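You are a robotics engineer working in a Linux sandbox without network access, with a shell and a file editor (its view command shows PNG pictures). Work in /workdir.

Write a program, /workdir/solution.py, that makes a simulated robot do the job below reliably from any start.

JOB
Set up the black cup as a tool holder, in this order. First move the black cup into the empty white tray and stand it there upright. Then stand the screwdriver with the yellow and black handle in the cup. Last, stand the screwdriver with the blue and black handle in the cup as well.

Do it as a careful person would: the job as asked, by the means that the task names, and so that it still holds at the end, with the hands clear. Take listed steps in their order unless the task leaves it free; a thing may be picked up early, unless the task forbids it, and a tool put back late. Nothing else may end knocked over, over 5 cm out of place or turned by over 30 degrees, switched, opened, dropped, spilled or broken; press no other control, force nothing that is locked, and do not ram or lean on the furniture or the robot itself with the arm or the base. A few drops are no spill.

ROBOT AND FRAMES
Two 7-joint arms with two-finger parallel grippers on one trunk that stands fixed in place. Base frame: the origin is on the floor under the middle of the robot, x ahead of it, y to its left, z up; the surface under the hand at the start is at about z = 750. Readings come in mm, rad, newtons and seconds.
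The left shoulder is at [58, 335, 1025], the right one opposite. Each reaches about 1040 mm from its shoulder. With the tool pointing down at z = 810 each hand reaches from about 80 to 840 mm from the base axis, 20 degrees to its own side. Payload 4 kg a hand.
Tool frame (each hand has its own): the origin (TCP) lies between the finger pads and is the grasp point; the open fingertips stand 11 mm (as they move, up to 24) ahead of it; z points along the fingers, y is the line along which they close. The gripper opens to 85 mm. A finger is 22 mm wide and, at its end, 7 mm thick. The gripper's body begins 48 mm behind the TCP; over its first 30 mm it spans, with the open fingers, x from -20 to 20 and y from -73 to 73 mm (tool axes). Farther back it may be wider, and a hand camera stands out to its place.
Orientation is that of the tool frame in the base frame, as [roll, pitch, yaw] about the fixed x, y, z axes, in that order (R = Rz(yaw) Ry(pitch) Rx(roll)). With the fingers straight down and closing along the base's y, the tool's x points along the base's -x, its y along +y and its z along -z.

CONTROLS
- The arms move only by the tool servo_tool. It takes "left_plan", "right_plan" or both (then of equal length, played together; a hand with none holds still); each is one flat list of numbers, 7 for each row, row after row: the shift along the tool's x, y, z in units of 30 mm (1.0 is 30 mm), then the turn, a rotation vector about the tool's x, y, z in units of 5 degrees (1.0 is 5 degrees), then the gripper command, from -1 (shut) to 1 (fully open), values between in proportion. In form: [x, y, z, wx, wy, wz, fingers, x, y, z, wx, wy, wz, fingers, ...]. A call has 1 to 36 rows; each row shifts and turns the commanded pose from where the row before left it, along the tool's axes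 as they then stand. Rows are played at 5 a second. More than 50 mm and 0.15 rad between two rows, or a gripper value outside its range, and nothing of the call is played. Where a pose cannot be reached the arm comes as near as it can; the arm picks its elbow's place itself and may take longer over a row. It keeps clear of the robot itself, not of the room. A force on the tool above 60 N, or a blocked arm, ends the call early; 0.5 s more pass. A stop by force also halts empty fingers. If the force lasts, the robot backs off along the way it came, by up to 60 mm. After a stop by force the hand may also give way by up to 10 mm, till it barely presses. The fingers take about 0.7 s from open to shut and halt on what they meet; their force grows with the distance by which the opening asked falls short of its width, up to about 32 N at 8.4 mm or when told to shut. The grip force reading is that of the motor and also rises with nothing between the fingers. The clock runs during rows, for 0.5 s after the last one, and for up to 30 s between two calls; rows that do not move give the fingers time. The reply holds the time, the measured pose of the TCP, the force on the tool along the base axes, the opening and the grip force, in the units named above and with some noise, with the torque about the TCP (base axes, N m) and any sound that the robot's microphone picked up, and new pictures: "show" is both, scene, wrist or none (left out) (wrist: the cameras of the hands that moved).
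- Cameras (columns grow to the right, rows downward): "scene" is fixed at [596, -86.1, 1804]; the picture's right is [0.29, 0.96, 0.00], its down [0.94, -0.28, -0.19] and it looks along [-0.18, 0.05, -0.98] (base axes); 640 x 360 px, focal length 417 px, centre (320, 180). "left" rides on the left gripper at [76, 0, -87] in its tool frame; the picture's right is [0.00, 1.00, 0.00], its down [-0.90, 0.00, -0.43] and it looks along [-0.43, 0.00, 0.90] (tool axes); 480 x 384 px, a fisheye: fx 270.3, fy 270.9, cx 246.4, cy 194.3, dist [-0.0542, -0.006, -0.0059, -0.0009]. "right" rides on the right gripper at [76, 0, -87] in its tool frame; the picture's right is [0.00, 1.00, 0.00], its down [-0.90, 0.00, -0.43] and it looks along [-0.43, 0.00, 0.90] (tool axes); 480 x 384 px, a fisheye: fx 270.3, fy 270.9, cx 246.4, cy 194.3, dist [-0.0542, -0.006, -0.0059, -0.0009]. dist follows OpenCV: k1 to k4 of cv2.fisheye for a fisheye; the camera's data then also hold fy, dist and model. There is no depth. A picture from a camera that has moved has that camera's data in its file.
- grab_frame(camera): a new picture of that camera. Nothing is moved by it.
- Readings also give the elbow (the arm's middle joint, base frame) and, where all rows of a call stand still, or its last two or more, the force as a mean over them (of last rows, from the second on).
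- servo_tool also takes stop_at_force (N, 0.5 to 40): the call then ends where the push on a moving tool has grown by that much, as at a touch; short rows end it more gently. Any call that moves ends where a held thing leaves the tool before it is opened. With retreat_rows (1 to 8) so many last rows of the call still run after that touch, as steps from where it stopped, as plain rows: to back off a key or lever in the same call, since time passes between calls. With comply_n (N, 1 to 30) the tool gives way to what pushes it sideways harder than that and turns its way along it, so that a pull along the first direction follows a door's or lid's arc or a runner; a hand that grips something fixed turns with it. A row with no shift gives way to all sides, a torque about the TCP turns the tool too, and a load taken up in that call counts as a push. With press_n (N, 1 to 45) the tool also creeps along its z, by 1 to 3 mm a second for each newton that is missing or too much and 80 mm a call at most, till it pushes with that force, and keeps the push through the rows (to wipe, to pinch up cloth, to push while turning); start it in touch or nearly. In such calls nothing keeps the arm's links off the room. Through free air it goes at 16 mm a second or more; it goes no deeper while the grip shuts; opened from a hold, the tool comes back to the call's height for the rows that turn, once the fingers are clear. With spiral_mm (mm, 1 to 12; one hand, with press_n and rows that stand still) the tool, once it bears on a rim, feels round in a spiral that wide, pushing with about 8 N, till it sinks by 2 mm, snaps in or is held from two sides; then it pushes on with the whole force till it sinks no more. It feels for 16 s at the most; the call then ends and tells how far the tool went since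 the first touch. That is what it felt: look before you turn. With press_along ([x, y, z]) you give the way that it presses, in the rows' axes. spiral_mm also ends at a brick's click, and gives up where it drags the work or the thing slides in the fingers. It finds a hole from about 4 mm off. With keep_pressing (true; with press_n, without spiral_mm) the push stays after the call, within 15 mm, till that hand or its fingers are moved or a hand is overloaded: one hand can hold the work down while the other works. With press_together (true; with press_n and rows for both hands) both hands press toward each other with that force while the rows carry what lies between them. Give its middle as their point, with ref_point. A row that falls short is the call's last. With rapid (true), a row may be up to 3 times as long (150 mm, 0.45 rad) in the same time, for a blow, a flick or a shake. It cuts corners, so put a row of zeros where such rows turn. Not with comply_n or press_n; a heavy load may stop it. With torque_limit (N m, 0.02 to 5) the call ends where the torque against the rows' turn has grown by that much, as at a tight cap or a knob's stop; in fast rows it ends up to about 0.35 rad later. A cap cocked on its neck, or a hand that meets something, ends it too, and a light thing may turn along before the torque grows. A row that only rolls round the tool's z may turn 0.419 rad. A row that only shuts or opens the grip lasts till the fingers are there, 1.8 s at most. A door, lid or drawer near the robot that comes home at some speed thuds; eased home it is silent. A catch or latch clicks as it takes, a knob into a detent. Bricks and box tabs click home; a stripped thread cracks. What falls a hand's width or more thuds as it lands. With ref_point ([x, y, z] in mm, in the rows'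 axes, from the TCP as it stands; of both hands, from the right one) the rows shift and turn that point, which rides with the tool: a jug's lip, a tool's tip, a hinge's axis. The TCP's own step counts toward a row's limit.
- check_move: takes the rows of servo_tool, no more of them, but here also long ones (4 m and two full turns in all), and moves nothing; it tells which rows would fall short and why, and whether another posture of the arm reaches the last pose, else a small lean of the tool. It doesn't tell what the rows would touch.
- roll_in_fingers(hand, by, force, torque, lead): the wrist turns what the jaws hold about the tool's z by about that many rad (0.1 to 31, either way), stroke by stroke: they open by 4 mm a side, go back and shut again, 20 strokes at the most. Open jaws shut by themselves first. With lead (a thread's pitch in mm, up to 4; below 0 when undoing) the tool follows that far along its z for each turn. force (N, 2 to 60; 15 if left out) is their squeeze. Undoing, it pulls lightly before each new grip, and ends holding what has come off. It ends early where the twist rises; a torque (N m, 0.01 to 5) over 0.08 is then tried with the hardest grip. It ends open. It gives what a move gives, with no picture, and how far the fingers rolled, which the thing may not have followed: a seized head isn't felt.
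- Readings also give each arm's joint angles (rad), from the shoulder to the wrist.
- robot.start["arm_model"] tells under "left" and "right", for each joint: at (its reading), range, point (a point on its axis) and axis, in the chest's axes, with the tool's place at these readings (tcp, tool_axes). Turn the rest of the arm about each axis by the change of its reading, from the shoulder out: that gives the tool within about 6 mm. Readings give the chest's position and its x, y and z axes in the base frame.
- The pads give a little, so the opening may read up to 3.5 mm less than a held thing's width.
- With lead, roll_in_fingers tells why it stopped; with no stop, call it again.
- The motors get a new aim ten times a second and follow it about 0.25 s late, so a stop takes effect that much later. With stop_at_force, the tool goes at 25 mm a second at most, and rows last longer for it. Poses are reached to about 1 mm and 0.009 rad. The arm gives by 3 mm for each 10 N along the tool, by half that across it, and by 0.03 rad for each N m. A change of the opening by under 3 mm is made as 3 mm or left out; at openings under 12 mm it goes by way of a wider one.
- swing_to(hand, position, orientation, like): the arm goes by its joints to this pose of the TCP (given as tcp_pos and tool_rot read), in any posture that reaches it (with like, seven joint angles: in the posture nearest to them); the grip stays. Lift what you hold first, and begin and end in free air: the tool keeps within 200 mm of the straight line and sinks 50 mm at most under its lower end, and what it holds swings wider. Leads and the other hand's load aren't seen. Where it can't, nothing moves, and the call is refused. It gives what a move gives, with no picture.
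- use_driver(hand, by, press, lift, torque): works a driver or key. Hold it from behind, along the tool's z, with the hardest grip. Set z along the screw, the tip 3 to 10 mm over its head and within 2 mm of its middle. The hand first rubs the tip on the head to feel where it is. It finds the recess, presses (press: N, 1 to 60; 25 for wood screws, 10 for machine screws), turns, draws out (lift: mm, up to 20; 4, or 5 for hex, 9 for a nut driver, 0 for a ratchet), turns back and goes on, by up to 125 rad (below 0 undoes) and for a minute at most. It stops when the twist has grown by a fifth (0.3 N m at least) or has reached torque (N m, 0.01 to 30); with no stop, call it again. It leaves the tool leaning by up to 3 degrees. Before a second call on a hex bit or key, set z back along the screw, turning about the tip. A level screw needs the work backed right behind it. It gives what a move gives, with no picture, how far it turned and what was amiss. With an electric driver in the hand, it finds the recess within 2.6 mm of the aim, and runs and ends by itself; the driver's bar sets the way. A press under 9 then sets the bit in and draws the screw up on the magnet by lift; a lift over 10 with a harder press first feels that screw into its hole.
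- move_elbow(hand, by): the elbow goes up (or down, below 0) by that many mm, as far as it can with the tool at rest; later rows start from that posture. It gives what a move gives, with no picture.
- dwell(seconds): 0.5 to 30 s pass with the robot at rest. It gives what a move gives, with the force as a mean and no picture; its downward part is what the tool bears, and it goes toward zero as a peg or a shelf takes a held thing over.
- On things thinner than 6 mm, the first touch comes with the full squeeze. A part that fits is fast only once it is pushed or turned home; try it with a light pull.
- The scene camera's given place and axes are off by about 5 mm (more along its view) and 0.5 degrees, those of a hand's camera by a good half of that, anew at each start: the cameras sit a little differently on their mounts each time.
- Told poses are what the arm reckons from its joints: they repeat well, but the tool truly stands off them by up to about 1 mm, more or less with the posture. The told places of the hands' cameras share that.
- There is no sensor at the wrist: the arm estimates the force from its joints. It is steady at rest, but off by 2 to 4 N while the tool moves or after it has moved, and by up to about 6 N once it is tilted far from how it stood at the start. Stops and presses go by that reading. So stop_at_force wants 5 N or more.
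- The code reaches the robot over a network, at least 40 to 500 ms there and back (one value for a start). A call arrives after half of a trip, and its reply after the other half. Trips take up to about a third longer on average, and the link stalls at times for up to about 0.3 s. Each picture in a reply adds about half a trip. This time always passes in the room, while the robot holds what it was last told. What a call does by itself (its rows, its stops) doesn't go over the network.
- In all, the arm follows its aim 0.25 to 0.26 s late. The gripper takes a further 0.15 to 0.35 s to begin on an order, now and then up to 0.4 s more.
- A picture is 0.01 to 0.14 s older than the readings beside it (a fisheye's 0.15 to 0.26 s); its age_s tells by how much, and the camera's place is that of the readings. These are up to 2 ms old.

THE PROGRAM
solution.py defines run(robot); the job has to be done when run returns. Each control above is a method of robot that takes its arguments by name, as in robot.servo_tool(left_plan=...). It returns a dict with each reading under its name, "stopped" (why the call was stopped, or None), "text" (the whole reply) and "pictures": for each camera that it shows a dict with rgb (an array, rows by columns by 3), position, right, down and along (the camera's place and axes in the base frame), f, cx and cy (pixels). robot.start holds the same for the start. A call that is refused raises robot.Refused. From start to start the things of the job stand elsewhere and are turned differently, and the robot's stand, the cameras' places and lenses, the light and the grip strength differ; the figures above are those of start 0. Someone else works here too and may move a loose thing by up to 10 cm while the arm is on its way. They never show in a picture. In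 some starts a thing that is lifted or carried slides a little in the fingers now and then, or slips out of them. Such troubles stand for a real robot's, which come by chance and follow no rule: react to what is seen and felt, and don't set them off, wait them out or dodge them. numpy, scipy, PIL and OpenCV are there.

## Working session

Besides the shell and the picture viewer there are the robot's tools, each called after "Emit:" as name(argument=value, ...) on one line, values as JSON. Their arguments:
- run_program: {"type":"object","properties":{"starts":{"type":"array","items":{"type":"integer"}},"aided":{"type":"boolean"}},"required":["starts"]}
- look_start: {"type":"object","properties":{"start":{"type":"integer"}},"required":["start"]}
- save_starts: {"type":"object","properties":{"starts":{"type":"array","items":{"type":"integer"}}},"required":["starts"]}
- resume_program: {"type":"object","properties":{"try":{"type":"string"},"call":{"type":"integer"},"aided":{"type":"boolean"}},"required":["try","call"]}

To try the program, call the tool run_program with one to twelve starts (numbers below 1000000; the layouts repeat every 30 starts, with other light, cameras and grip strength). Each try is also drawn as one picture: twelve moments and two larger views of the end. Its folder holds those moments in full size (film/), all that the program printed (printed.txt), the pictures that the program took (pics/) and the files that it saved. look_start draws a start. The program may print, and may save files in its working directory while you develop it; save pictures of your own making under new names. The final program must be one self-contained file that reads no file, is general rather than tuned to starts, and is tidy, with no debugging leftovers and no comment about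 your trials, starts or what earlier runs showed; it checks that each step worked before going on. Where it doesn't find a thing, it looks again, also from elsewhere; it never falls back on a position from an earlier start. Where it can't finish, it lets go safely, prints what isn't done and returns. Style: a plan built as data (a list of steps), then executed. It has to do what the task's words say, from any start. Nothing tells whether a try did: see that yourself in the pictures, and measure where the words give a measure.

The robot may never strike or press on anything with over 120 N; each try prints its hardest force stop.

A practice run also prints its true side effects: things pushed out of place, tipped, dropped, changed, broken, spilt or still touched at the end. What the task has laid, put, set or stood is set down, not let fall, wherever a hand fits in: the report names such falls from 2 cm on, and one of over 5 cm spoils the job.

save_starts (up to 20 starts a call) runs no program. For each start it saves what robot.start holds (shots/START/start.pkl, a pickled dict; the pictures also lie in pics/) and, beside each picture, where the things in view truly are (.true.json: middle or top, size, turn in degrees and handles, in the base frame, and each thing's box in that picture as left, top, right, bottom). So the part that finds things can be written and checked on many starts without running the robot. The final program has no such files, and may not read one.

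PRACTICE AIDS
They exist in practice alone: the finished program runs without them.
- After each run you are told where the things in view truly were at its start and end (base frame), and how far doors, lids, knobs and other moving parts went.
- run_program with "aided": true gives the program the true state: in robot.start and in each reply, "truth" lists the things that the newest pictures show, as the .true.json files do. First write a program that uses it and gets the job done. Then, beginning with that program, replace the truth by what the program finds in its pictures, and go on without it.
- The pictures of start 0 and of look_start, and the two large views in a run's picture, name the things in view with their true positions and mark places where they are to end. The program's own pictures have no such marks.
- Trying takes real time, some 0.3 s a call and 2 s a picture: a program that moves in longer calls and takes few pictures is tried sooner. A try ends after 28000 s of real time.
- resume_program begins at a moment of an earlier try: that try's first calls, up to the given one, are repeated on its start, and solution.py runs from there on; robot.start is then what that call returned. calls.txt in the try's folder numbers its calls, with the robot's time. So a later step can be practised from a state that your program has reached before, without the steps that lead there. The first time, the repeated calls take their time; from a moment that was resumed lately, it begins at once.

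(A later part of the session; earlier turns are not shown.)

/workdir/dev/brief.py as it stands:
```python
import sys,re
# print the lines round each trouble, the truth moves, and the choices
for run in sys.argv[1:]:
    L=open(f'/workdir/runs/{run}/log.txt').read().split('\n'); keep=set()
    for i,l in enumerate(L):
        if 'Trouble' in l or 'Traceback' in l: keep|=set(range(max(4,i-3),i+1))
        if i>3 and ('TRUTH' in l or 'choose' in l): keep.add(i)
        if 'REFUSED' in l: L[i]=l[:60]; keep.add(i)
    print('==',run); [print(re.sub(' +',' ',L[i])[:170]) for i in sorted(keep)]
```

```bash
cd /workdir && python3 dev/brief.py 012_start19 012_start21 012_start29 | grep -v "Next\|choose_cup" | cut -c1-150; grep "TRUTH.*driver" runs/012_start{10,12,16,20}/log.txt | awk '$NF>0' | cut -c6-130; grep -A8 "choose_grasp left" runs/012_start16/log.txt | head -0; grep -B7 "TRUTH cross.*tilt 5" runs/012_start16/log.txt | cut -c1-170
```

```text
== 012_start19
 65.3 TRUTH cup [829.0, 29.0, 813.0] yaw -169.0 tilt 0
 80.8 TRUTH cup [436.0, -99.0, 817.0] yaw -180.0 tilt 0
 109.2 choose_grasp left s42 g56 b28 w-1 r0 c1.4 [pic 15, 3.0s]
 152.9 TRUTH cross screwdriver [469.0, -126.0, 859.0] yaw 133.0 tilt 75
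 182.2 choose_grasp left s42 g56 b20 w1 r0 c1.9 [pic 29, 1.4s]
 199.5 find_lying blue [ 308.5 -309.7 766.8] v0.81 err [1.2 4.2 1.8] 2° [pic 31, 0.3s]
 199.5 #89 servo_tool left [ 340.2 -329.8 778.9] gap 56.0 F [1.7, -1.9, 3.1] 
 204.1 #91 servo_tool left [ 339.3 -329.8 880. ] gap 0.0 F [2.6, -2.7, -0.9] stopped in row 8 (left hand): the held thing left the tool; the comman 
 206.1 Trouble: the left hand did not arrive (stopped in row 8 (left hand): the held thing left the tool; the commanded pose is now the measured one).
 206.1 TRUTH flat screwdriver [417.0, -319.0, 757.0] yaw -51.0 tilt 173
 235.3 choose_grasp left s42 g56 b30 w1 r0 c2.1 [pic 35, 1.9s]
 298.2 TRUTH cup [433.0, -102.0, 817.0] yaw -180.0 tilt 0
 298.2 TRUTH cross screwdriver [465.0, -127.0, 859.0] yaw 134.0 tilt 75
 304.4 TRUTH flat screwdriver [394.0, -132.0, 863.0] yaw 14.0 tilt 97
 330.5 find_standing blue None [pic 67, 0.0s]
 330.5 find_lying blue [768.4 134.6 766.8] v0.43 err [ 387. 269.7 -202.4] 87° [pic 67, 2.5s]
 330.5 Trouble: no hand can get at the blue screwdriver.
== 012_start21
 62.5 TRUTH cup [943.0, -42.0, 813.0] yaw -105.0 tilt 0
 75.9 TRUTH cup [661.0, 45.0, 817.0] yaw -84.0 tilt 0
 101.8 choose_grasp left s42 g56 b15 w-1 r0 c1.8 [pic 15, 3.0s]
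 120.4 find_lying yellow [644.2 198.4 766.8] v0.73 err [ 3.6 -5.1 1.8] 2° [pic 17, 0.2s]
 120.4 #51 servo_tool left [612.7 221.2 779.4] gap 56.4 F [-1.9, 0.8, 0.4] 
 124.9 #53 servo_tool left [612.6 221.5 831.7] gap 0.0 F [-1.0, 0.8, -0.4] stopped in row 4 (left hand): the held thing left the tool; the comman 
 126.3 Trouble: the left hand did not arrive (stopped in row 4 (left hand): the held thing left the tool; the commanded pose is now the measured one).
 152.9 choose_grasp left s42 g56 b15 w-1 r12 c2.4 [pic 21, 3.5s]
 200.0 TRUTH cross screwdriver [696.0, 23.0, 859.0] yaw 157.0 tilt 76
 226.6 choose_grasp right s42 g56 b38 w1 r0 c1.6 [pic 35, 1.6s]
 242.8 #111 servo_tool right [ 522. -260.2 778.3] gap 56.4 F [0.7, 1.4, 2.2] 
 249.8 find_slide assumed (-34 -0 -9 38°) slide 1 true (-34 -0 -6 36°) [pic 38, 0.0s]
 249.8 #115 swing_to right [ 475.5 -231.9 947.1] gap 0.0 F [1.1, -0.4, 1.2] stopped (right hand): the held thing left the tool; the commanded pose ['h
 252.9 Trouble: the right arm was stopped (stopped (right hand): the held thing left the tool; the commanded pose is now the measured one).
 252.9 TRUTH flat screwdriver [530.0, -167.0, 763.0] yaw 21.0 tilt 79
 280.9 choose_grasp left s42 g56 b45 w1 r0 c1.5 [pic 42, 1.6s]
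 323.4 TRUTH flat screwdriver [632.0, 11.0, 862.0] yaw 53.0 tilt 92
== 012_start29
 68.8 TRUTH cup [822.0, -94.0, 813.0] yaw 21.0 tilt 0
 86.6 TRUTH cup [443.0, 36.0, 817.0] yaw 21.0 tilt 0
 119.9 choose_grasp left s42 g56 b15 w-1 r12 c3.5 [pic 15, 12.2s]
 140.0 TRUTH cross screwdriver [463.0, 419.0, 765.0] yaw -152.0 tilt 0
 141.8 TRUTH cross screwdriver [455.0, 409.0, 765.0] yaw -151.0 tilt 0
 141.8 find_lying yellow [552.4 469.8 766.8] v0.75 err [ 8.2 11.3 1.8] 2° [pic 17, 0.1s]
 141.8 Trouble: the yellow screwdriver has moved.
 169.2 choose_grasp left s42 g56 b15 w-1 r0 c2.9 [pic 21, 6.1s]
 219.0 TRUTH cross screwdriver [425.0, -1.0, 859.0] yaw 64.0 tilt 74
 256.4 choose_grasp left s122 g26 b-15 w-1 r0 c7.7 [pic 35, 0.6s]
 272.9 find_lying blue [ 610.7 -370.8 766.8] v0.80 err [ 3.3 -2.4 1.8] 2° [pic 36, 0.2s]
 274.8 find_lying blue [ 610.9 -370.2 766.8] v0.79 err [ 3.5 -1.7 1.8] 2° [pic 37, 0.2s]
 274.8 #106 servo_tool left [ 534.6 -269.4 779.1] gap 25.5 F [-1.7, 1.9, 1.0] 
 282.5 Trouble: the blue screwdriver needs another grasp.
 298.5 TRUTH flat screwdriver [523.0, 280.0, 765.0] yaw -91.0 tilt 0
 327.4 choose_grasp left s42 g56 b38 w1 r0 c1.7 [pic 41, 2.0s]
 350.4 #133 servo_tool left [524.8 355.7 778.6] gap 56.0 F [-2.1, -0.1, -0.8] 
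 358.0 find_slide assumed (-33 -0 -9 38°) slide 0 true (-34 0 -5 35°) [pic 44, 0.0s]
 358.0 #137 swing_to left [530. 262.2 967.8] gap 0.0 F [-0.7, 1.7, -1.0] stopped (left hand): the held thing left the tool; the commanded pose 
 362.1 Trouble: the left arm was stopped (stopped (left hand): the held thing left the tool; the commanded pose is now the measured one).
 362.1 TRUTH flat screwdriver [575.0, 326.0, 757.0] yaw -124.0 tilt 173
 399.3 choose_grasp left s42 g56 b10 w1 r0 c3.6 [pic 48, 3.2s]
 460.6 TRUTH flat screwdriver [484.0, 9.0, 864.0] yaw -172.0 tilt 86
012_start10/log.txt: 154.7    TRUTH cross screwdriver [637.0, -20.0, 859.0] yaw 150.0 tilt 74
012_start10/log.txt: 233.6    TRUTH flat screwdriver [604.0, 45.0, 864.0] yaw -96.0 tilt 79
012_start12/log.txt: 166.6    TRUTH cross screwdriver [557.0, -125.0, 859.0] yaw 130.0 tilt 75
012_start12/log.txt: 260.0    TRUTH flat screwdriver [498.0, -65.0, 865.0] yaw -43.0 tilt 82
012_start16/log.txt: 176.5    TRUTH cross screwdriver [601.0, -54.0, 842.0] yaw 151.0 tilt 50
012_start16/log.txt: 274.7    TRUTH flat screwdriver [594.0, -9.0, 863.0] yaw -91.0 tilt 72
012_start20/log.txt: 161.6    TRUTH cross screwdriver [521.0, -55.0, 858.0] yaw 71.0 tilt 71
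012_start20/log.txt: 246.7    TRUTH flat screwdriver [511.0, 19.0, 863.0] yaw -56.0 tilt 73
 152.3    find_slide assumed (41 0 3 165°) slide 0 true (42 -0 7 168°) [pic 18, 0.1s]
 160.9    find_slide assumed (41 0 3 165°) slide -1 true (42 1 5 167°) [pic 19, 0.0s]
 160.9    find_cup [582.7 -46.6 754. ] err [-9.3  3.4] v0.74 [pic 22, 0.3s]
 164.3   #63 servo_tool left [624.  -67.3 980.7] gap 32.9 F [1.1, -1.0, 1.4]  
 168.9    find_cup [596.9 -49.8 754. ] err [4.9 0.2] v0.70 [pic 25, 1.0s]
 168.9   #67 servo_tool left [624.3 -67.8 922.3] gap 32.9 F [0.0, -0.1, 2.2] stopped in row 24 (left hand): the force on the tool changed by as muc 
 176.5    let_go left [624.3 -67.8 922.3] yellow
 176.5    TRUTH cross screwdriver [601.0, -54.0, 842.0] yaw 151.0 tilt 50
```

View /workdir/runs/012_start29/film.png

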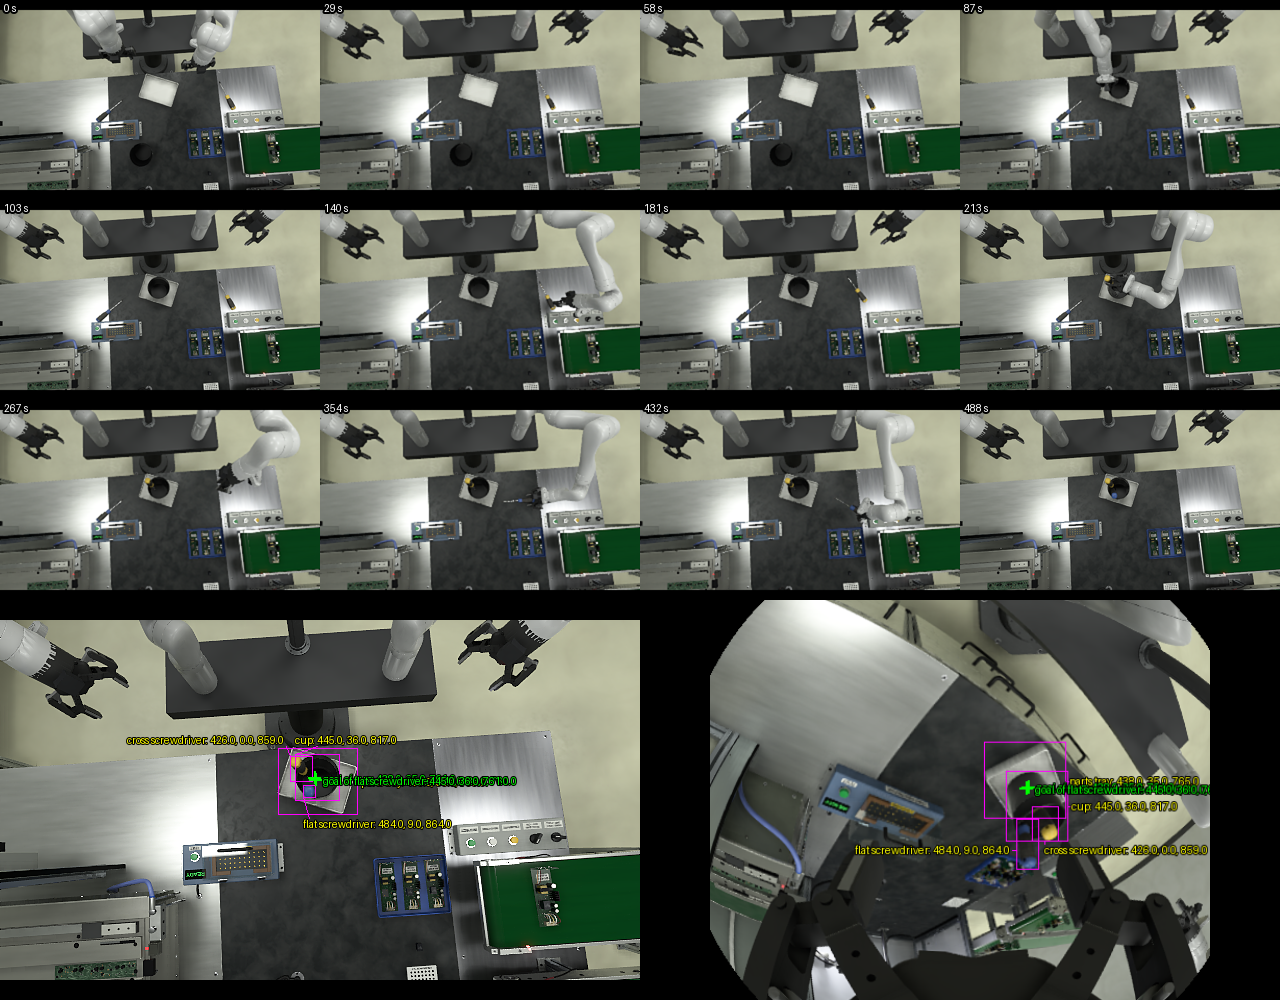

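```bash
cd /workdir; ls; ls src dev runs | head -100; wc -l src/*.py; cat dev/build.sh
```

```text
dev
mont.py
mont2.py
pics
runs
shots
solution.py
src
start0
tr.py
dev:
F.pkl
base.py
brief.py
build.sh
cam.py
e1.py
e2.py
ed.py
hook.py
mont.py
off.py
proto.py
showlog.py

runs:
003_start1
004_start0
005_start15
006_start0
007_start0
007_start1
008_start0
008_start1
009_start2
009_start3
009_start4
009_start5
009_start6
009_start7
010_start8
010_start9
011_start10
011_start11
011_start12
011_start13
011_start14
011_start16
011_start17
011_start18
012_start10
012_start12
012_start16
012_start19
012_start20
012_start21
012_start29

src:
10_head.py
20_chain.py
30_view.py
35_find.py
40_bench.py
50_arm.py
60_plan.py
70_job.py
  143 src/10_head.py
   75 src/20_chain.py
   75 src/30_view.py
  262 src/35_find.py
   90 src/40_bench.py
  159 src/50_arm.py
  213 src/60_plan.py
  270 src/70_job.py
 1287 total
#!/bin/sh
cd /workdir; if [ "$1" = final ]; then cat src/[0-9]*.py > solution.py; else cat src/[0-9]*.py dev/hook.py > solution.py; fi; python3 -c "import solution" && wc -l solution.py
```

```bash
cd /workdir; cat src/10_head.py src/20_chain.py src/30_view.py
```

```text
"""Stand the black cup in the white tray, then stand two screwdrivers in the cup.

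Things are found by fitting their known shapes to the pictures.  Grasps and
postures are chosen with a model of the arms and of what stands on the bench.
Lengths are in mm and angles in rad, in the base frame unless said otherwise.
"""
from collections import namedtuple
from copy import copy
from itertools import product

import cv2
import numpy as np
from scipy import ndimage
from scipy.sparse import csgraph
from scipy.spatial.transform import Rotation

UP = np.array([0.0, 0.0, 1.0])
HANDS = {"left": 1, "right": -1}
BENCH_Z = 750.0

CUP_HEIGHT, CUP_RIM, CUP_FOOT, CUP_WALL, CUP_FLOOR = 125.0, 64.5, 52.0, 2.5, 3.0
TRAY_HALF, TRAY_HEIGHT, TRAY_FLOOR = np.array([110.0, 80.0]), 30.0, 4.0

# A screwdriver, measured from its butt: coloured cap, black grip, coloured collar, shaft.
DRIVER_LENGTH = {"yellow": 204.0, "blue": 214.0}
CAP_END, COLLAR_START, HANDLE_END = 18.0, 80.0, 104.0
PROFILE = ([0, 2, 6, 12, 55, 80, 93, 101, 104, 104.1, 214], [7, 11, 15, 16.3, 15.8, 12.5, 13.3, 11, 6, 3, 3])
HANDLE_RADIUS, WAIST_RADIUS = 16.0, 13.5
LYING_SLOPE = 0.035

FULL_GAP = 85.0
FINGERTIP = 24.0
CAMERA_AT, CAMERA_TILT = np.array([76.0, 0.0, -87.0]), 0.443

# The part of the bench that is searched and mapped.
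GRID_CORNER, GRID_STEP, GRID_SHAPE = np.array([150.0, -800.0]), 4.0, (275, 400)

Pose = namedtuple("Pose", "p R")
Rod = namedtuple("Rod", "butt axis")
Tray = namedtuple("Tray", "centre yaw")


class Trouble(Exception):
    """A step did not go as planned and has to be taken up anew."""


# ---------------------------------------------------------------- geometry

def unit(v):
    v = np.asarray(v, float)
    return v / np.maximum(np.linalg.norm(v, axis=-1, keepdims=True), 1e-9)


def heading(angle):
    """The level unit vector(s) at this angle from the base's x."""
    angle = np.asarray(angle, float)
    return np.stack([np.cos(angle), np.sin(angle), np.zeros_like(angle)], -1)


def turn(axis, angle):
    return Rotation.from_rotvec(np.multiply.outer(angle, axis)).as_matrix()


def turn_between(R, S):
    """The rotation vector that takes R to S, in R's own axes."""
    return Rotation.from_matrix(np.swapaxes(R, -1, -2) @ S).as_rotvec()


def axes(z, towards):
    """Tool axes with this z, and with x as near to `towards` as can be."""
    z = unit(z)
    x = unit(towards - z * np.dot(towards, z))
    return np.column_stack([x, np.cross(z, x), z])


def aimed(eye, target, roll=0.0):
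    """The tool's pose that puts the hand's camera at `eye`, looking at `target`."""
    sight = unit(np.subtract(target, eye))
    R = axes(sight, turn(sight, roll) @ (-sight * [1, 1, 0] - [0.2, 0, 0])) @ turn(np.array([0.0, 1.0, 0.0]), CAMERA_TILT)
    return Pose(eye - R @ CAMERA_AT, R)


def shifted(pose, by):
    return Pose(pose.p + by, pose.R)


def stacked(poses):
    return Pose(np.array([pose.p for pose in poses]), np.array([pose.R for pose in poses]))


def to_base(pose, points):
    """Tool-frame points in the base frame, for one pose or a stack of them."""
    return pose.p[..., None, :] + points @ np.swapaxes(pose.R, -1, -2)


def between(start, goals, step, angle):
    """Poses from `start` through all `goals`, no farther apart than `step` and `angle`."""
    poses = []
    for goal in goals:
        w = turn_between(start.R, goal.R)
        count = int(max(1, np.ceil(np.linalg.norm(goal.p - start.p) / step), np.ceil(np.linalg.norm(w) / angle)))
        for part in np.arange(1, count + 1) / count:
            poses.append(Pose(start.p + part * (goal.p - start.p), start.R @ turn(w, part)))
        start = goal
    return poses


def level_distance(a, b):
    return np.linalg.norm((np.asarray(a) - b)[..., :2], axis=-1)


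def rod_balls(rod, colour):
    stations = np.r_[np.linspace(12, 92, 6), np.linspace(112, DRIVER_LENGTH[colour] - 3, 8)]
    return np.column_stack([rod.butt + stations[:, None] * rod.axis, np.interp(stations, *PROFILE)])


def cup_balls(foot):
    ring = heading(np.linspace(0, 2 * np.pi, 20, endpoint=False))
    wall = [foot + (radius - 10) * ring + height * UP for radius, height in
            ((CUP_FOOT, 8), (CUP_FOOT + 3, 35), (CUP_FOOT + 6, 62), (CUP_RIM - 1, 90), (CUP_RIM, CUP_HEIGHT - 8))]
    core = [(*(foot + height * UP), 50.0) for height in (50, 75)]
    return np.vstack([np.pad(np.vstack(wall), ((0, 0), (0, 1)), constant_values=12.0), core])


def carried_balls(pose, balls):
    """Tool-frame balls in the base frame."""
    return np.column_stack([to_base(pose, balls[:, :3]), balls[:, 3]])


def hand_balls(gap):
    """The gripper, its camera and the wrist as balls (x, y, z, radius) in the tool frame."""
    back = 13.0 * (gap / FULL_GAP) ** 3
    balls = [(80, 0, -97, 18), (55, 0, -110, 9), (-42, 0, -92, 17), (-42, 0, -108, 17), (0, 0, -70, 25),
             (0, 0, -110, 40), (0, 0, -150, 40), (0, 0, -190, 40), (0, 0, -230, 42), (0, 0, -270, 50)]
    for side in (-1, 1):
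        balls += [(x, side * (gap / 2 + 6), z - back, 7) for x in (-5, 5) for z in (17, 5, -7)]
        balls += [(x, side * (gap / 2 + y), z - back, 9) for x in (-6, 6) for y, z in ((6, -23), (22, -25))]
        balls += [(0, side * (gap / 4 + 38), -45 - back, 14), (0, side * 56, -66 - back, 14),
                  (0, side * 22, -75, 24), (9, side * (gap / 4 + 10), -42, 12), (-9, side * (gap / 4 + 10), -42, 12),
                  (57, side * 28, -154, 24)]
    return np.array(balls, float)


# ---------------------------------------------------------------- arm model

class Chain:
    """Forward and inverse kinematics of one arm, for many postures at once."""

    NEUTRAL = np.array([0.0, 0.3, 0.0, 1.4, 0.0, 0.8, 0.0])
    STIFFNESS = np.array([0.05, 0.1, 0.5, 0.0, 0.15, 0.05, 0.05])
    MARGIN = np.array([0.3, 0.3, 0.3, 0.1, 0.3, 0.15, 0.3])

    def __init__(self, model, chest):
        self.at = np.array(model["at"])
        self.axis = unit(model["axis"])
        self.point = np.array(model["point"]) + chest
        self.tcp = np.array(model["tcp"]) + chest
        self.tool = Rotation.from_matrix(np.array(model["tool_axes"]).T).as_matrix()
        self.low, self.high = np.array(model["range"]).T + np.outer([1, -1], self.MARGIN)

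    def forward(self, q):
        """The tool poses, and the joints' axes and points, at the postures q."""
        R, t = np.tile(np.eye(3), (len(q), 1, 1)), np.zeros((len(q), 3))
        joint_axes, points = [], []
        for axis, point, angle in zip(self.axis, self.point, (q - self.at).T):
            joint_axes.append(R @ axis)
            points.append(R @ point + t)
            R = R @ turn(axis, angle)
            t = points[-1] - R @ point
        return Pose(R @ self.tcp + t, R @ self.tool), np.stack(joint_axes, 1), np.stack(points, 1)

    def solve(self, goal, q, rounds=12, relax=0.0):
        """Postures near q that reach the stacked goals, and which of them do."""
        for left in range(rounds, -1, -1):
            pose, joint_axes, points = self.forward(q)
            miss = np.hstack([(goal.p - pose.p) / 300, (pose.R @ turn_between(pose.R, goal.R)[..., None])[..., 0]])
            size = np.linalg.norm(miss, axis=1, keepdims=True)
            if not left:
                return q, size[:, 0] < 0.005
            J = np.concatenate([np.cross(joint_axes, pose.p[:, None] - points) / 300, joint_axes], 2)
            ease = relax * self.STIFFNESS * (self.NEUTRAL - q) * (left > 5)
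            want = miss * np.minimum(1, 0.5 / (size + 1e-9)) - (ease[:, None] @ J)[:, 0]
            damping = (1e-3 + 0.05 * np.minimum(size, 0.5))[..., None] * np.eye(6)
            step = J @ np.linalg.solve(np.swapaxes(J, 1, 2) @ J + damping, want[..., None])
            q = np.clip(q + ease + step[..., 0], self.low, self.high)

    def strain(self, q):
        """How awkward the postures are: far from neutral or close to a joint's end."""
        room = np.minimum(q - self.low, self.high - q)
        return (self.STIFFNESS * (q - self.NEUTRAL) ** 2).sum(-1) + np.exp(-room / 0.15).sum(-1)

    def postures(self, goal, now):
        """The easiest elbow-up posture for each stacked goal, and which goals have one."""
        seeds = np.array([[self.at[0] + self.at[2] * np.sign(self.axis[0, 2] * self.axis[2, 2]), 0.4, 0, 1.4, 0, bend, roll]
                          for bend in (1.2, -0.5) for roll in (-2.0, 0.0, 2.0)])
        count = len(goal.p)
        many = Pose(*(np.repeat(part, len(seeds), 0) for part in goal))
        q, good = self.solve(many, np.tile(seeds, (count, 1)), rounds=40, relax=0.6)
        good &= self.forward(q)[2][:, 3, 2] > self.point[1, 2] + 20
        cost = np.where(good, self.strain(q) + 0.05 * np.abs(q - now).max(1), np.inf).reshape(count, -1)
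        return q.reshape(count, -1, 7)[np.arange(count), cost.argmin(1)], np.isfinite(cost.min(1))

    def follow(self, q, legs):
        """Track a list of stacked goals from the postures q: the last postures, success and worst strain."""
        good, worst = np.ones(len(q), bool), self.strain(q)
        for goal in legs:
            q, reached = self.solve(goal, q)
            good, worst = good & reached, np.maximum(worst, self.strain(q))
        return q, good, worst

    def balls(self, q, tool_balls):
        """Centres and radii of balls that fill the arm and what rides on its tool, at the postures q."""
        pose, _, points = self.forward(q)
        parts = np.linspace(0, 1, 6)[:, None]
        links = [points[:, None, a] + parts * (points[:, None, b] - points[:, None, a]) for a, b in ((1, 3), (3, 5))]
        return np.concatenate([to_base(pose, tool_balls[:, :3])] + links, 1), np.r_[tool_balls[:, 3], [62.0] * 12]


# ---------------------------------------------------------------- pictures

class View:
    """One picture as maps of brightness and colour, which are read at points of the base frame."""

    def __init__(self, picture, blockers):
        self.picture = picture
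        self.eye = np.array(picture["position"], float)
        self.frame = np.column_stack([picture["right"], picture["down"], picture["along"]])
        rgb = cv2.GaussianBlur(picture["rgb"].astype(np.float32), (0, 0), 0.7)
        rgb[self.covered(blockers)] = np.nan
        tint = self.tint(rgb)
        red, green, blue = np.moveaxis(np.minimum(rgb / tint, 245 / tint.max()), -1, 0)
        self.maps = {"bright": np.log((red + green + blue) / 3 + 8),
                     "yellow": (np.minimum(red, green + 25) - blue) / (red + 30),
                     "blue": (blue - np.maximum(red, green - 20)) / (blue + 30)}
        mat = self.at("bright", grid_points(BENCH_Z)[60:200:2, 140:260:2])
        self.grey = np.nanmedian(mat if np.isfinite(mat).sum() > 60 else self.maps["bright"])

    def project(self, points):
        """Columns and rows of the points, far outside the picture for those behind the camera."""
        picture = self.picture
        x, y, z = np.moveaxis((points - self.eye) @ self.frame, -1, 0)
        scale = 1 / np.maximum(z, 1e-3)
        if picture.get("model") == "fisheye":
            radius = np.hypot(x, y) + 1e-9
            angle = np.arctan2(radius, z)
            bent = angle * np.polyval([*picture["dist"][::-1], 1], angle * angle)
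            scale = np.where(angle < 0.95, bent, 10) / radius
        return picture["cx"] + picture["f"] * x * scale, picture["cy"] + picture.get("fy", picture["f"]) * y * scale

    def pixel_size(self, point):
        return np.linalg.norm(point - self.eye, axis=-1) / self.picture["f"]

    def doubt(self, point):
        """How far off, in mm, this camera may place something near the point: more from afar and from aslant."""
        sight = self.eye - point
        return 0.012 * (sight @ sight) / max(sight[2], 50.0)

    def covered(self, balls):
        """The pixels that the balls (x, y, z, radius) cover."""
        mask = np.zeros(self.picture["rgb"].shape[:2], np.uint8)
        for column, row, radius in zip(*self.project(balls[:, :3]), balls[:, 3] / self.pixel_size(balls[:, :3])):
            if max(abs(column), abs(row)) < 1500:
                cv2.circle(mask, (int(column), int(row)), int(radius + 2), 1, -1)
        return mask > 0

    def without(self, balls):
        """The same view with what lies behind the balls left out."""
        view, hidden = copy(self), self.covered(balls)
        view.maps = {name: np.where(hidden, np.float32("nan"), image) for name, image in self.maps.items()}
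        return view

    def read(self, image, points):
        """The image's values at the points; NaN where they are hidden or out of the picture."""
        columns, rows = (part.astype(np.float32).reshape(-1, part.shape[-1]) for part in self.project(points))
        values = [cv2.remap(image, columns[first:first + 30000], rows[first:first + 30000], cv2.INTER_LINEAR,
                            borderValue=np.nan) for first in range(0, len(rows), 30000)]
        return np.concatenate(values).reshape(points.shape[:-1])

    def at(self, name, points):
        return self.read(self.maps[name], points)

    def tint(self, rgb):
        """The colour cast, taken from the bench, which is grey."""
        points = grid_points(BENCH_Z)[40:220:3, 80:320:3]
        shares = [self.read((rgb[..., k] + 5) / (rgb.mean(-1) + 5), points) for k in range(3)]
        return np.nanmedian(shares, (1, 2)).astype(np.float32) if np.isfinite(shares).sum() > 60 else np.float32(1)


def grid_points(z):
    cells = np.stack(np.meshgrid(*map(np.arange, GRID_SHAPE), indexing="ij"), -1)
    return np.dstack([GRID_CORNER + GRID_STEP * cells, np.full(GRID_SHAPE, z)])
```

```bash
cd /workdir; cat src/35_find.py src/40_bench.py
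```

```text
# ---------------------------------------------------------------- finding things
# A "votes" function tells, for each trial placing of a shape, how well each of its edges shows in a
# view: from -1 to 1, NaN where it is hidden.  `blur` is how far off, in mm, a trial may still be.

FULL_COLOUR = {"yellow": 0.3, "blue": 0.2}


def lattice(*ranges):
    return np.stack(np.meshgrid(*ranges, indexing="ij"), -1).reshape(-1, len(ranges)).astype(float)


def on_plane(trials, z):
    return np.column_stack([trials[:, :2], np.full(len(trials), z)])


def agreement(votes, least=0.5):
    """The mean vote; hidden edges count as 0 once less than `least` of them is seen."""
    seen = np.isfinite(votes)
    return np.where(seen, votes, 0).sum(-1) / np.maximum(seen.sum(-1), least * votes.shape[-1])


def climb(score, start, spread, rounds=5):
    """The parameters near `start` with the highest score."""
    best, rng = np.array(start, float), np.random.default_rng(0)
    for narrowing in 0.6 ** np.arange(rounds):
        steps = narrowing * np.multiply(spread, rng.normal(size=(25 * len(best), len(best))))
        trials = best + np.vstack([0 * best, steps])
        best = trials[score(trials).argmax()]
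    return best


def leads(views, votes, trials, blur, count=2):
    """The most promising trials: a few from each view, with their first two parameters apart."""
    found = []
    for view in views:
        values = np.concatenate([agreement(votes(view, trials[first:first + 3000], blur), 0.7)
                                 for first in range(0, len(trials), 3000)])
        for _ in range(count):
            best = trials[values.argmax()]
            if values.max() > 0.25 and all(level_distance(best, other) > 15 for other in found):
                found.append(best)
            values[level_distance(trials, best) < 40] = -1
    return found


def fit(view, votes, start, spread):
    """The parameters near `start` that fit one view best, how well they do and how much of the shape shows."""
    for blur, narrowing in ((7.0, 1.0), (3.0, 0.5), (0.0, 0.2)):
        start = climb(lambda trials: agreement(votes(view, trials, blur)), start, narrowing * np.array(spread), 3)
    last = votes(view, start[None], 2.0)
    return start, agreement(last)[0], np.isfinite(last).mean()


def locate(views, votes, starts, spread, enough):
    """The parameters, near one of `starts`, on which the views agree best; None if they don't show the shape."""
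    best, best_value = None, 0.0
    for start in starts:
        found, values, shown = map(np.array, zip(*(fit(view, votes, start, spread) for view in views)))
        value = (values * shown).sum() / (shown.sum() + 0.2)
        if values.max() >= enough and value > best_value:
            doubt = np.array([view.doubt(np.r_[start[:2], BENCH_Z]) for view in views])
            best, best_value = np.average(found, 0, (values >= enough) * (values * shown / doubt ** 2) ** 2), value
    return best, best_value


def edge_votes(view, name, points, outward, blur, full):
    """Whether the map is higher, by `full`, just inside the points than just outside them."""
    sight = unit(points - view.eye)
    outward = unit(outward - sight * (outward * sight).sum(-1, keepdims=True))
    reach = np.hypot(blur, 1.5 * view.pixel_size(points[:, :1]))[..., None] * outward
    return np.clip((view.at(name, points - reach) - view.at(name, points + reach)) / full, -1, 1)


def box_outline(half, count):
    """Points round a level rectangle at the origin, and the outward direction at each."""
    along = np.linspace(-0.85, 0.85, count)[:, None]
    outward = heading(np.arange(4) * np.pi / 2)
    points = [out * half[k % 2] + np.cross(UP, out) * half[1 - k % 2] * along for k, out in enumerate(outward)]
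    return np.vstack(points), np.repeat(outward, count, 0)


def tray_votes(view, trials, blur):
    """Trials are (x, y, yaw): a white rectangle."""
    outline, outward = box_outline(TRAY_HALF, 4 if blur > 10 else 10)
    spin = np.swapaxes(turn(UP, trials[:, 2]), 1, 2)
    points, outward = on_plane(trials, BENCH_Z + TRAY_HEIGHT)[:, None] + outline @ spin, outward @ spin
    white = np.clip((view.at("bright", points - 15 * outward) - view.grey - 0.3) / 0.3, 0, 1)
    return white * edge_votes(view, "bright", points, outward, blur, 0.35)


def cup_votes(view, feet, blur):
    """Trials are the middles of the foot: the mouth is black, and the outer wall darker than the bench."""
    x, y, z = (view.eye - feet).T[..., None]
    taper = (CUP_RIM - CUP_FOOT) / CUP_HEIGHT
    facing, flank = np.arctan2(y, x), np.arccos(np.minimum(1, (CUP_FOOT + taper * z) / np.hypot(x, y)))
    round_rim = np.linspace(-np.pi, np.pi, 16 if blur > 7 else 36, endpoint=False)
    outward = heading(facing + round_rim)
    rim = feet[:, None] + (CUP_RIM - 1.5) * outward + CUP_HEIGHT * UP
    black = np.clip((view.grey - view.at("bright", rim - (5 + blur) * outward)) / 0.35, 0, 1)
    full = np.where(np.abs(round_rim) < flank, 0.25, 0.45)
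    mouth = black * edge_votes(view, "bright", rim, -outward, np.hypot(blur, 3.5), full)
    aside, down = np.array([(-1, 0.3), (-1, 0.6), (-1, 0.9), (-0.6, 1), (-0.2, 1), (0.2, 1), (0.6, 1), (1, 0.9), (1, 0.6), (1, 0.3)]).T
    height = CUP_HEIGHT * (1 - down * np.minimum(1, flank / 0.3))
    outward = heading(facing + aside * flank)
    wall = feet[:, None] + (CUP_FOOT + taper * height)[..., None] * outward + height[..., None] * UP
    return np.hstack([mouth, edge_votes(view, "bright", wall, -outward, np.hypot(blur, 2.5), 0.3)])


def find_tray(views, near=None):
    spots = (np.arange(220, 800, 14), np.arange(-360, 360, 14)) if near is None else around(near, 14)
    starts = leads(views, tray_votes, lattice(*spots, np.radians(np.arange(0, 180, 12))), 15.0, 1)
    found, _ = locate(views, tray_votes, starts, (10, 10, 0.08), 0.75)
    return None if found is None else Tray(np.r_[found[:2], BENCH_Z], found[2])


def find_cup(views, z, near=None):
    def votes(view, trials, blur):
        return cup_votes(view, on_plane(trials, z), blur)

    spots = (np.arange(250, 1120, 9), np.arange(-420, 420, 9)) if near is None else around(near, 7)
    found, _ = locate(views, votes, leads(views, votes, lattice(*spots), 8.0), (10, 10), 0.6)
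    return None if found is None else np.r_[found, z]


def around(point, step):
    offsets = np.arange(-126, 127, step)
    return point[0] + offsets, point[1] + offsets


def find_fixture(views, half, z, side):
    """The middle of the blue fixture of this half size that stands square to the robot on that side."""
    points = grid_points(z)
    blue = agreement(np.dstack([np.clip(view.at("blue", points) / 0.12 - 0.4, 0, 1) for view in views]), 0.01)

    def within(margin):
        size = tuple(int(cells) | 1 for cells in 2 * (np.array(half[::-1]) + margin) / GRID_STEP)
        return cv2.boxFilter(blue, -1, size, normalize=False, borderType=cv2.BORDER_CONSTANT)

    frame = 2 * within(0) - within(-14) - 0.5 * within(14)
    frame[(side * points[..., 1] < 50) | (side * points[..., 1] > 450)] = 0
    cell = np.unravel_index(frame.argmax(), frame.shape)
    return points[cell][:2] if frame[cell] > 450 else None


def band_votes(view, rods, colour, blur, border, end):
    """Trials are stacked Rods: the outline of a coloured band that reaches from the black grip to an end of the handle."""
    butt, axis, way = rods.butt[:, None], rods.axis[:, None], np.sign(end - border)
    middle = butt + (border + 7 * way) * axis
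    sight, reach = unit(middle - view.eye), np.hypot(np.clip(blur, 1.5, 7.0), 1.5 * view.pixel_size(middle))
    across = unit(np.cross(axis, sight))
    facing, onward = np.cross(axis, across), way * np.cross(sight, across)

    def surface(station, sideways):
        """Points of the side that faces the camera; `sideways` is from -1 to 1 across the silhouette."""
        station, sideways = (part[..., None] for part in np.broadcast_arrays(station + 0 * reach, sideways))
        return butt + station * axis + np.interp(station, *PROFILE) * (sideways * across + np.sqrt(1 - sideways ** 2) * facing)

    sides, stations = np.array([-1, 1, -1, 1]), border + way * np.array([5, 5, 9, 9])
    inside = [surface(stations, sides * np.maximum(1 - reach / HANDLE_RADIUS, 0.3))]
    outside = [surface(stations, sides) + (sides * reach)[..., None] * across]

    along = way * reach / np.maximum(np.abs((onward * axis).sum(-1)), 0.3)
    inside.append(surface(border + np.clip(along, -7, 7), [-0.5, 0, 0.5]))
    outside.append(surface(border - along, [-0.5, 0, 0.5]))

    ways, stations = unit(onward + np.array([[-0.6], [0.6]]) * across), np.linspace(border, end, 10)
    slant = (ways * axis).sum(-1, keepdims=True)
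    station = stations[(stations * slant + np.interp(stations, *PROFILE) * np.sqrt(1 - slant ** 2)).argmax(-1)][..., None]
    outline = butt + station * axis + np.interp(station, *PROFILE) * unit(ways - slant * axis)
    inside.append(outline - np.minimum(reach, 5)[..., None] * ways)
    outside.append(outline + reach[..., None] * ways)

    inside, outside = (np.maximum(view.at(colour, np.hstack(points)), 0) for points in (inside, outside))
    return np.clip((inside - outside) / FULL_COLOUR[colour], -1, 1)


def handle_votes(view, rods, colour, blur):
    return np.hstack([band_votes(view, rods, colour, blur, *band) for band in ((CAP_END, 0), (COLLAR_START, HANDLE_END))])


def rod_votes(view, rods, colour, blur):
    """Trials are stacked Rods: the handle's bands stand out in colour, and the shaft in brightness."""
    if blur > 5:
        return handle_votes(view, rods, colour, blur)
    shaft = rods.butt[:, None] + np.linspace(120, DRIVER_LENGTH[colour] - 22, 5)[:, None] * rods.axis[:, None]
    reach = 5 + np.hypot(blur, 1.5 * view.pixel_size(shaft))[..., None]
    across = reach * unit(np.cross(rods.axis[:, None], shaft - view.eye))
    left, middle, right = (view.at("bright", shaft + side * across) for side in (-1, 0, 1))
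    line = np.clip((np.abs(2 * middle - left - right) - np.abs(left - right)) / 0.6, 0, 1)
    return np.hstack([handle_votes(view, rods, colour, blur), line])


def lying_rods(trials):
    """Trials are (x, y, yaw) of the middle of the handle."""
    axis = unit(heading(trials[:, 2]) - LYING_SLOPE * UP)
    return Rod(on_plane(trials, BENCH_Z + HANDLE_RADIUS - 1) - HANDLE_END / 2 * axis, axis)


def single(rods):
    return Rod(rods.butt[0], rods.axis[0])


def find_lying(views, colour, allowed):
    """A screwdriver flat on the bench, among the places that `allowed` lets through."""
    def votes(view, trials, blur):
        rods = lying_rods(trials)
        handle = rods.butt[:, None] + np.array([[10.0], [50.0], [90.0]]) * rods.axis[:, None]
        return rod_votes(view, rods, colour, blur) * allowed(handle).all(1)[:, None]

    points = grid_points(BENCH_Z + 20)
    starts = []
    for view in views:
        tint = np.clip(np.nan_to_num(view.at(colour, points)) / FULL_COLOUR[colour], 0, 1.5)
        blob = cv2.GaussianBlur(tint, (0, 0), 1.5) - cv2.GaussianBlur(tint, (0, 0), 5)
        cells = (blob == ndimage.maximum_filter(blob, 5)) & (blob > 0.15) & allowed(points)
        if cells.any():
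            spots = lattice(np.arange(cells.sum()), np.radians(np.arange(0, 360, 6)), [-43, 40])
            middles = points[cells][spots[:, 0].astype(int)] - spots[:, 2:] * heading(spots[:, 1])
            starts += leads([view], votes, np.column_stack([middles[:, :2], spots[:, 1]]), 6.0)
    starts += [start + [0, 0, np.pi] for start in starts]
    found, value = locate(views, votes, starts, (7, 7, 0.1), 0.55)
    return None if value < 0.35 else single(lying_rods(found[None]))


def resting_radius(lean):
    """How far from the cup's axis a handle's axis passes the rim that it leans on."""
    return CUP_RIM - CUP_WALL - WAIST_RADIUS / np.cos(lean)


def leaning_rods(trials, cup, colour):
    """Trials are (x, y) of where the handle rests on the cup's rim, the lean, and its turn from straight out."""
    at_rim, lean = on_plane(trials, cup[2] + CUP_HEIGHT), np.clip(trials[:, 2:3], 0.1, 0.8)
    toward = heading(np.arctan2(trials[:, 1] - cup[1], trials[:, 0] - cup[0]) + trials[:, 3])
    axis = -np.sin(lean) * toward - np.cos(lean) * UP
    return Rod(at_rim - (DRIVER_LENGTH[colour] - (CUP_HEIGHT - CUP_FLOOR) / np.cos(lean)) * axis, axis)


def find_standing(views, colour, cup):
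    """A screwdriver that stands on its tip in the cup, as told by the views from above it; None if there is none."""
    def votes(view, trials, blur):
        off_rim = np.abs(level_distance(trials[:, :2], cup[:2]) - resting_radius(trials[:, 2]))
        return handle_votes(view, leaning_rods(trials, cup, colour), colour, blur) - (off_rim[:, None] / 30) ** 2

    views = [view for view in views if view.doubt(cup) < 8]
    angle, lean, skew = lattice(np.radians(np.arange(0, 360, 5)), np.radians([12, 20, 28, 38]), np.arange(-4, 5) / 4).T
    trials = np.column_stack([(cup + resting_radius(lean)[:, None] * heading(angle))[:, :2], lean, skew])
    found, _ = locate(views, votes, leads(views, votes, trials, 4.0), (3, 3, 0.08, 0.2), 0.65)
    return None if found is None else single(leaning_rods(found[None], cup, colour))


def find_slide(view, pose, colour, held):
    """How far a screwdriver has slid along itself from `held`, in the tool frame; None if it doesn't show like that."""
    def votes(view, trials, blur):
        slide, off_axis, off_side, pivot = np.clip(trials, [-60, -6, -5, -0.15], [60, 6, 5, 0.15]).T[..., None]
        across, lever = np.cross(held.axis, [0, 1, 0]), np.dot(held.butt, held.axis)
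        butt = held.butt + slide * held.axis + (off_axis + lever * pivot) * across + off_side * [0, 1, 0]
        rods = Rod(to_base(pose, butt), unit(held.axis + pivot * across) @ pose.R.T)
        return rod_votes(view, rods, colour, np.hypot(blur, 2.0))

    trials = lattice(np.arange(-54, 43, 4), [-4, 0, 4], [-3, 0, 3], [-0.1, 0, 0.1])
    found, value, _ = fit(view, votes, trials[agreement(votes(view, trials, 4.0), 0.7).argmax()], (4, 3, 2, 0.06))
    return found[0] if value > 0.45 else None
# ---------------------------------------------------------------- what stands on the bench

FAR = 3000.0
TESTER_HALF, BOARDS_HALF = (60.0, 148.0), (90.0, 112.0)

# Boxes (least x, most x, least y, most y, top) measured from the middle of the tester and of the board tray.
AROUND_TESTER = {
    "tester": (-62, 62, -150, 150, 800),
    "its hood": (-58, 58, -70, 144, 870),
    "the hood's handle": (-40, -20, -15, 90, 898),
    "control box": (-64, 50, 675, FAR, 825),
    "conveyor": (25, FAR, 655, FAR, 1010),
    "machine": (60, FAR, -FAR, -110, 990),
    "its hose": (20, FAR, -FAR, -165, 960),
    "cabinet": (-15, FAR, -FAR, -300, FAR),
    "its door": (-130, FAR, -FAR, -400, FAR),
}
AROUND_BOARDS = {"board tray": (-91, 91, -113, 113, 775), "boards": (-80, 80, -100, 100, 812)}


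class Bench:
    """Where the things were last seen, and how far any ball keeps from them."""

    def __init__(self):
        self.cup = None
        self.tray = None
        self.rods = {}
        self.tester = None
        self.boxes = np.array([[480.0, FAR, -FAR, FAR, 1010.0]])

    def set_fixtures(self, tester, boards):
        self.tester = tester
        self.boxes = np.array([np.add(box, [x, x, y, y, 0]) for (x, y), boxes in
                               ((tester, AROUND_TESTER), (boards, AROUND_BOARDS)) for box in boxes.values()])

    def to_fixtures(self, points):
        x, y, z = np.moveaxis(points[..., None], -2, 0)
        x0, x1, y0, y1, top = self.boxes.T
        return box_distance(np.maximum(x0 - x, x - x1), np.maximum(y0 - y, y - y1), z - top).min(-1)

    def to_cup(self, points):
        height = points[..., 2] - self.cup[2]
        wall = np.interp(height, [0, 90, CUP_HEIGHT], [CUP_FOOT, CUP_RIM - 2, CUP_RIM]) - CUP_WALL / 2
        return np.hypot(level_distance(points, self.cup) - wall, np.maximum(height - CUP_HEIGHT, 0)) - CUP_WALL / 2

    def beyond_tray(self, points):
        """How far the points lie beyond the tray's ends and beyond its sides; below 0 within them."""
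        return np.moveaxis(np.abs((points - self.tray.centre) @ turn(UP, self.tray.yaw))[..., :2] - TRAY_HALF, -1, 0)

    def to_tray(self, points):
        wall = np.abs(box_distance(*self.beyond_tray(points)) + 2)
        return box_distance(wall - 2, points[..., 2] - BENCH_Z - TRAY_HEIGHT)

    def clearance(self, points, radii, without=()):
        """The least gap between the balls (last axis) and all that is not named in `without`."""
        gaps = {"top": points[..., 2] - BENCH_Z, "fixtures": self.to_fixtures(points)}
        gaps.update({colour: to_rod(points, rod, colour) for colour, rod in self.rods.items()})
        if self.cup is not None:
            gaps["cup"] = self.to_cup(points)
        if self.tray is not None:
            gaps["tray"] = self.to_tray(points)
        return (np.min([gap for name, gap in gaps.items() if name not in without], 0) - radii).min(-1)

    def is_open(self, points):
        """Whether these places are on the bench's top and free of fixtures."""
        low = points * [1, 1, 0] + (BENCH_Z + 5) * UP
        ahead = points[..., 0] - self.tester[0]
        return (self.to_fixtures(low) > 3) & (ahead > -380) & (ahead < 420)

    def cup_is_in_tray(self):
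        return self.cup is not None and self.tray is not None and self.beyond_tray(self.cup).max() < -CUP_FOOT

    def stands_in_cup(self, colour):
        if self.cup is None or colour not in self.rods:
            return False
        butt, axis = self.rods[colour]
        return axis[2] < -0.7 and level_distance(butt + DRIVER_LENGTH[colour] * axis, self.cup) < CUP_RIM


def box_distance(*beyond):
    """The distance to a box from how far a point is beyond each pair of its faces; below 0 inside."""
    beyond = np.array(beyond)
    return np.linalg.norm(np.maximum(beyond, 0), axis=0) + np.minimum(beyond.max(0), 0)


def to_rod(points, rod, colour):
    station = np.clip((points - rod.butt) @ rod.axis, 10, DRIVER_LENGTH[colour])
    return np.linalg.norm(points - rod.butt - station[..., None] * rod.axis, axis=-1) - np.interp(station, *PROFILE)
```

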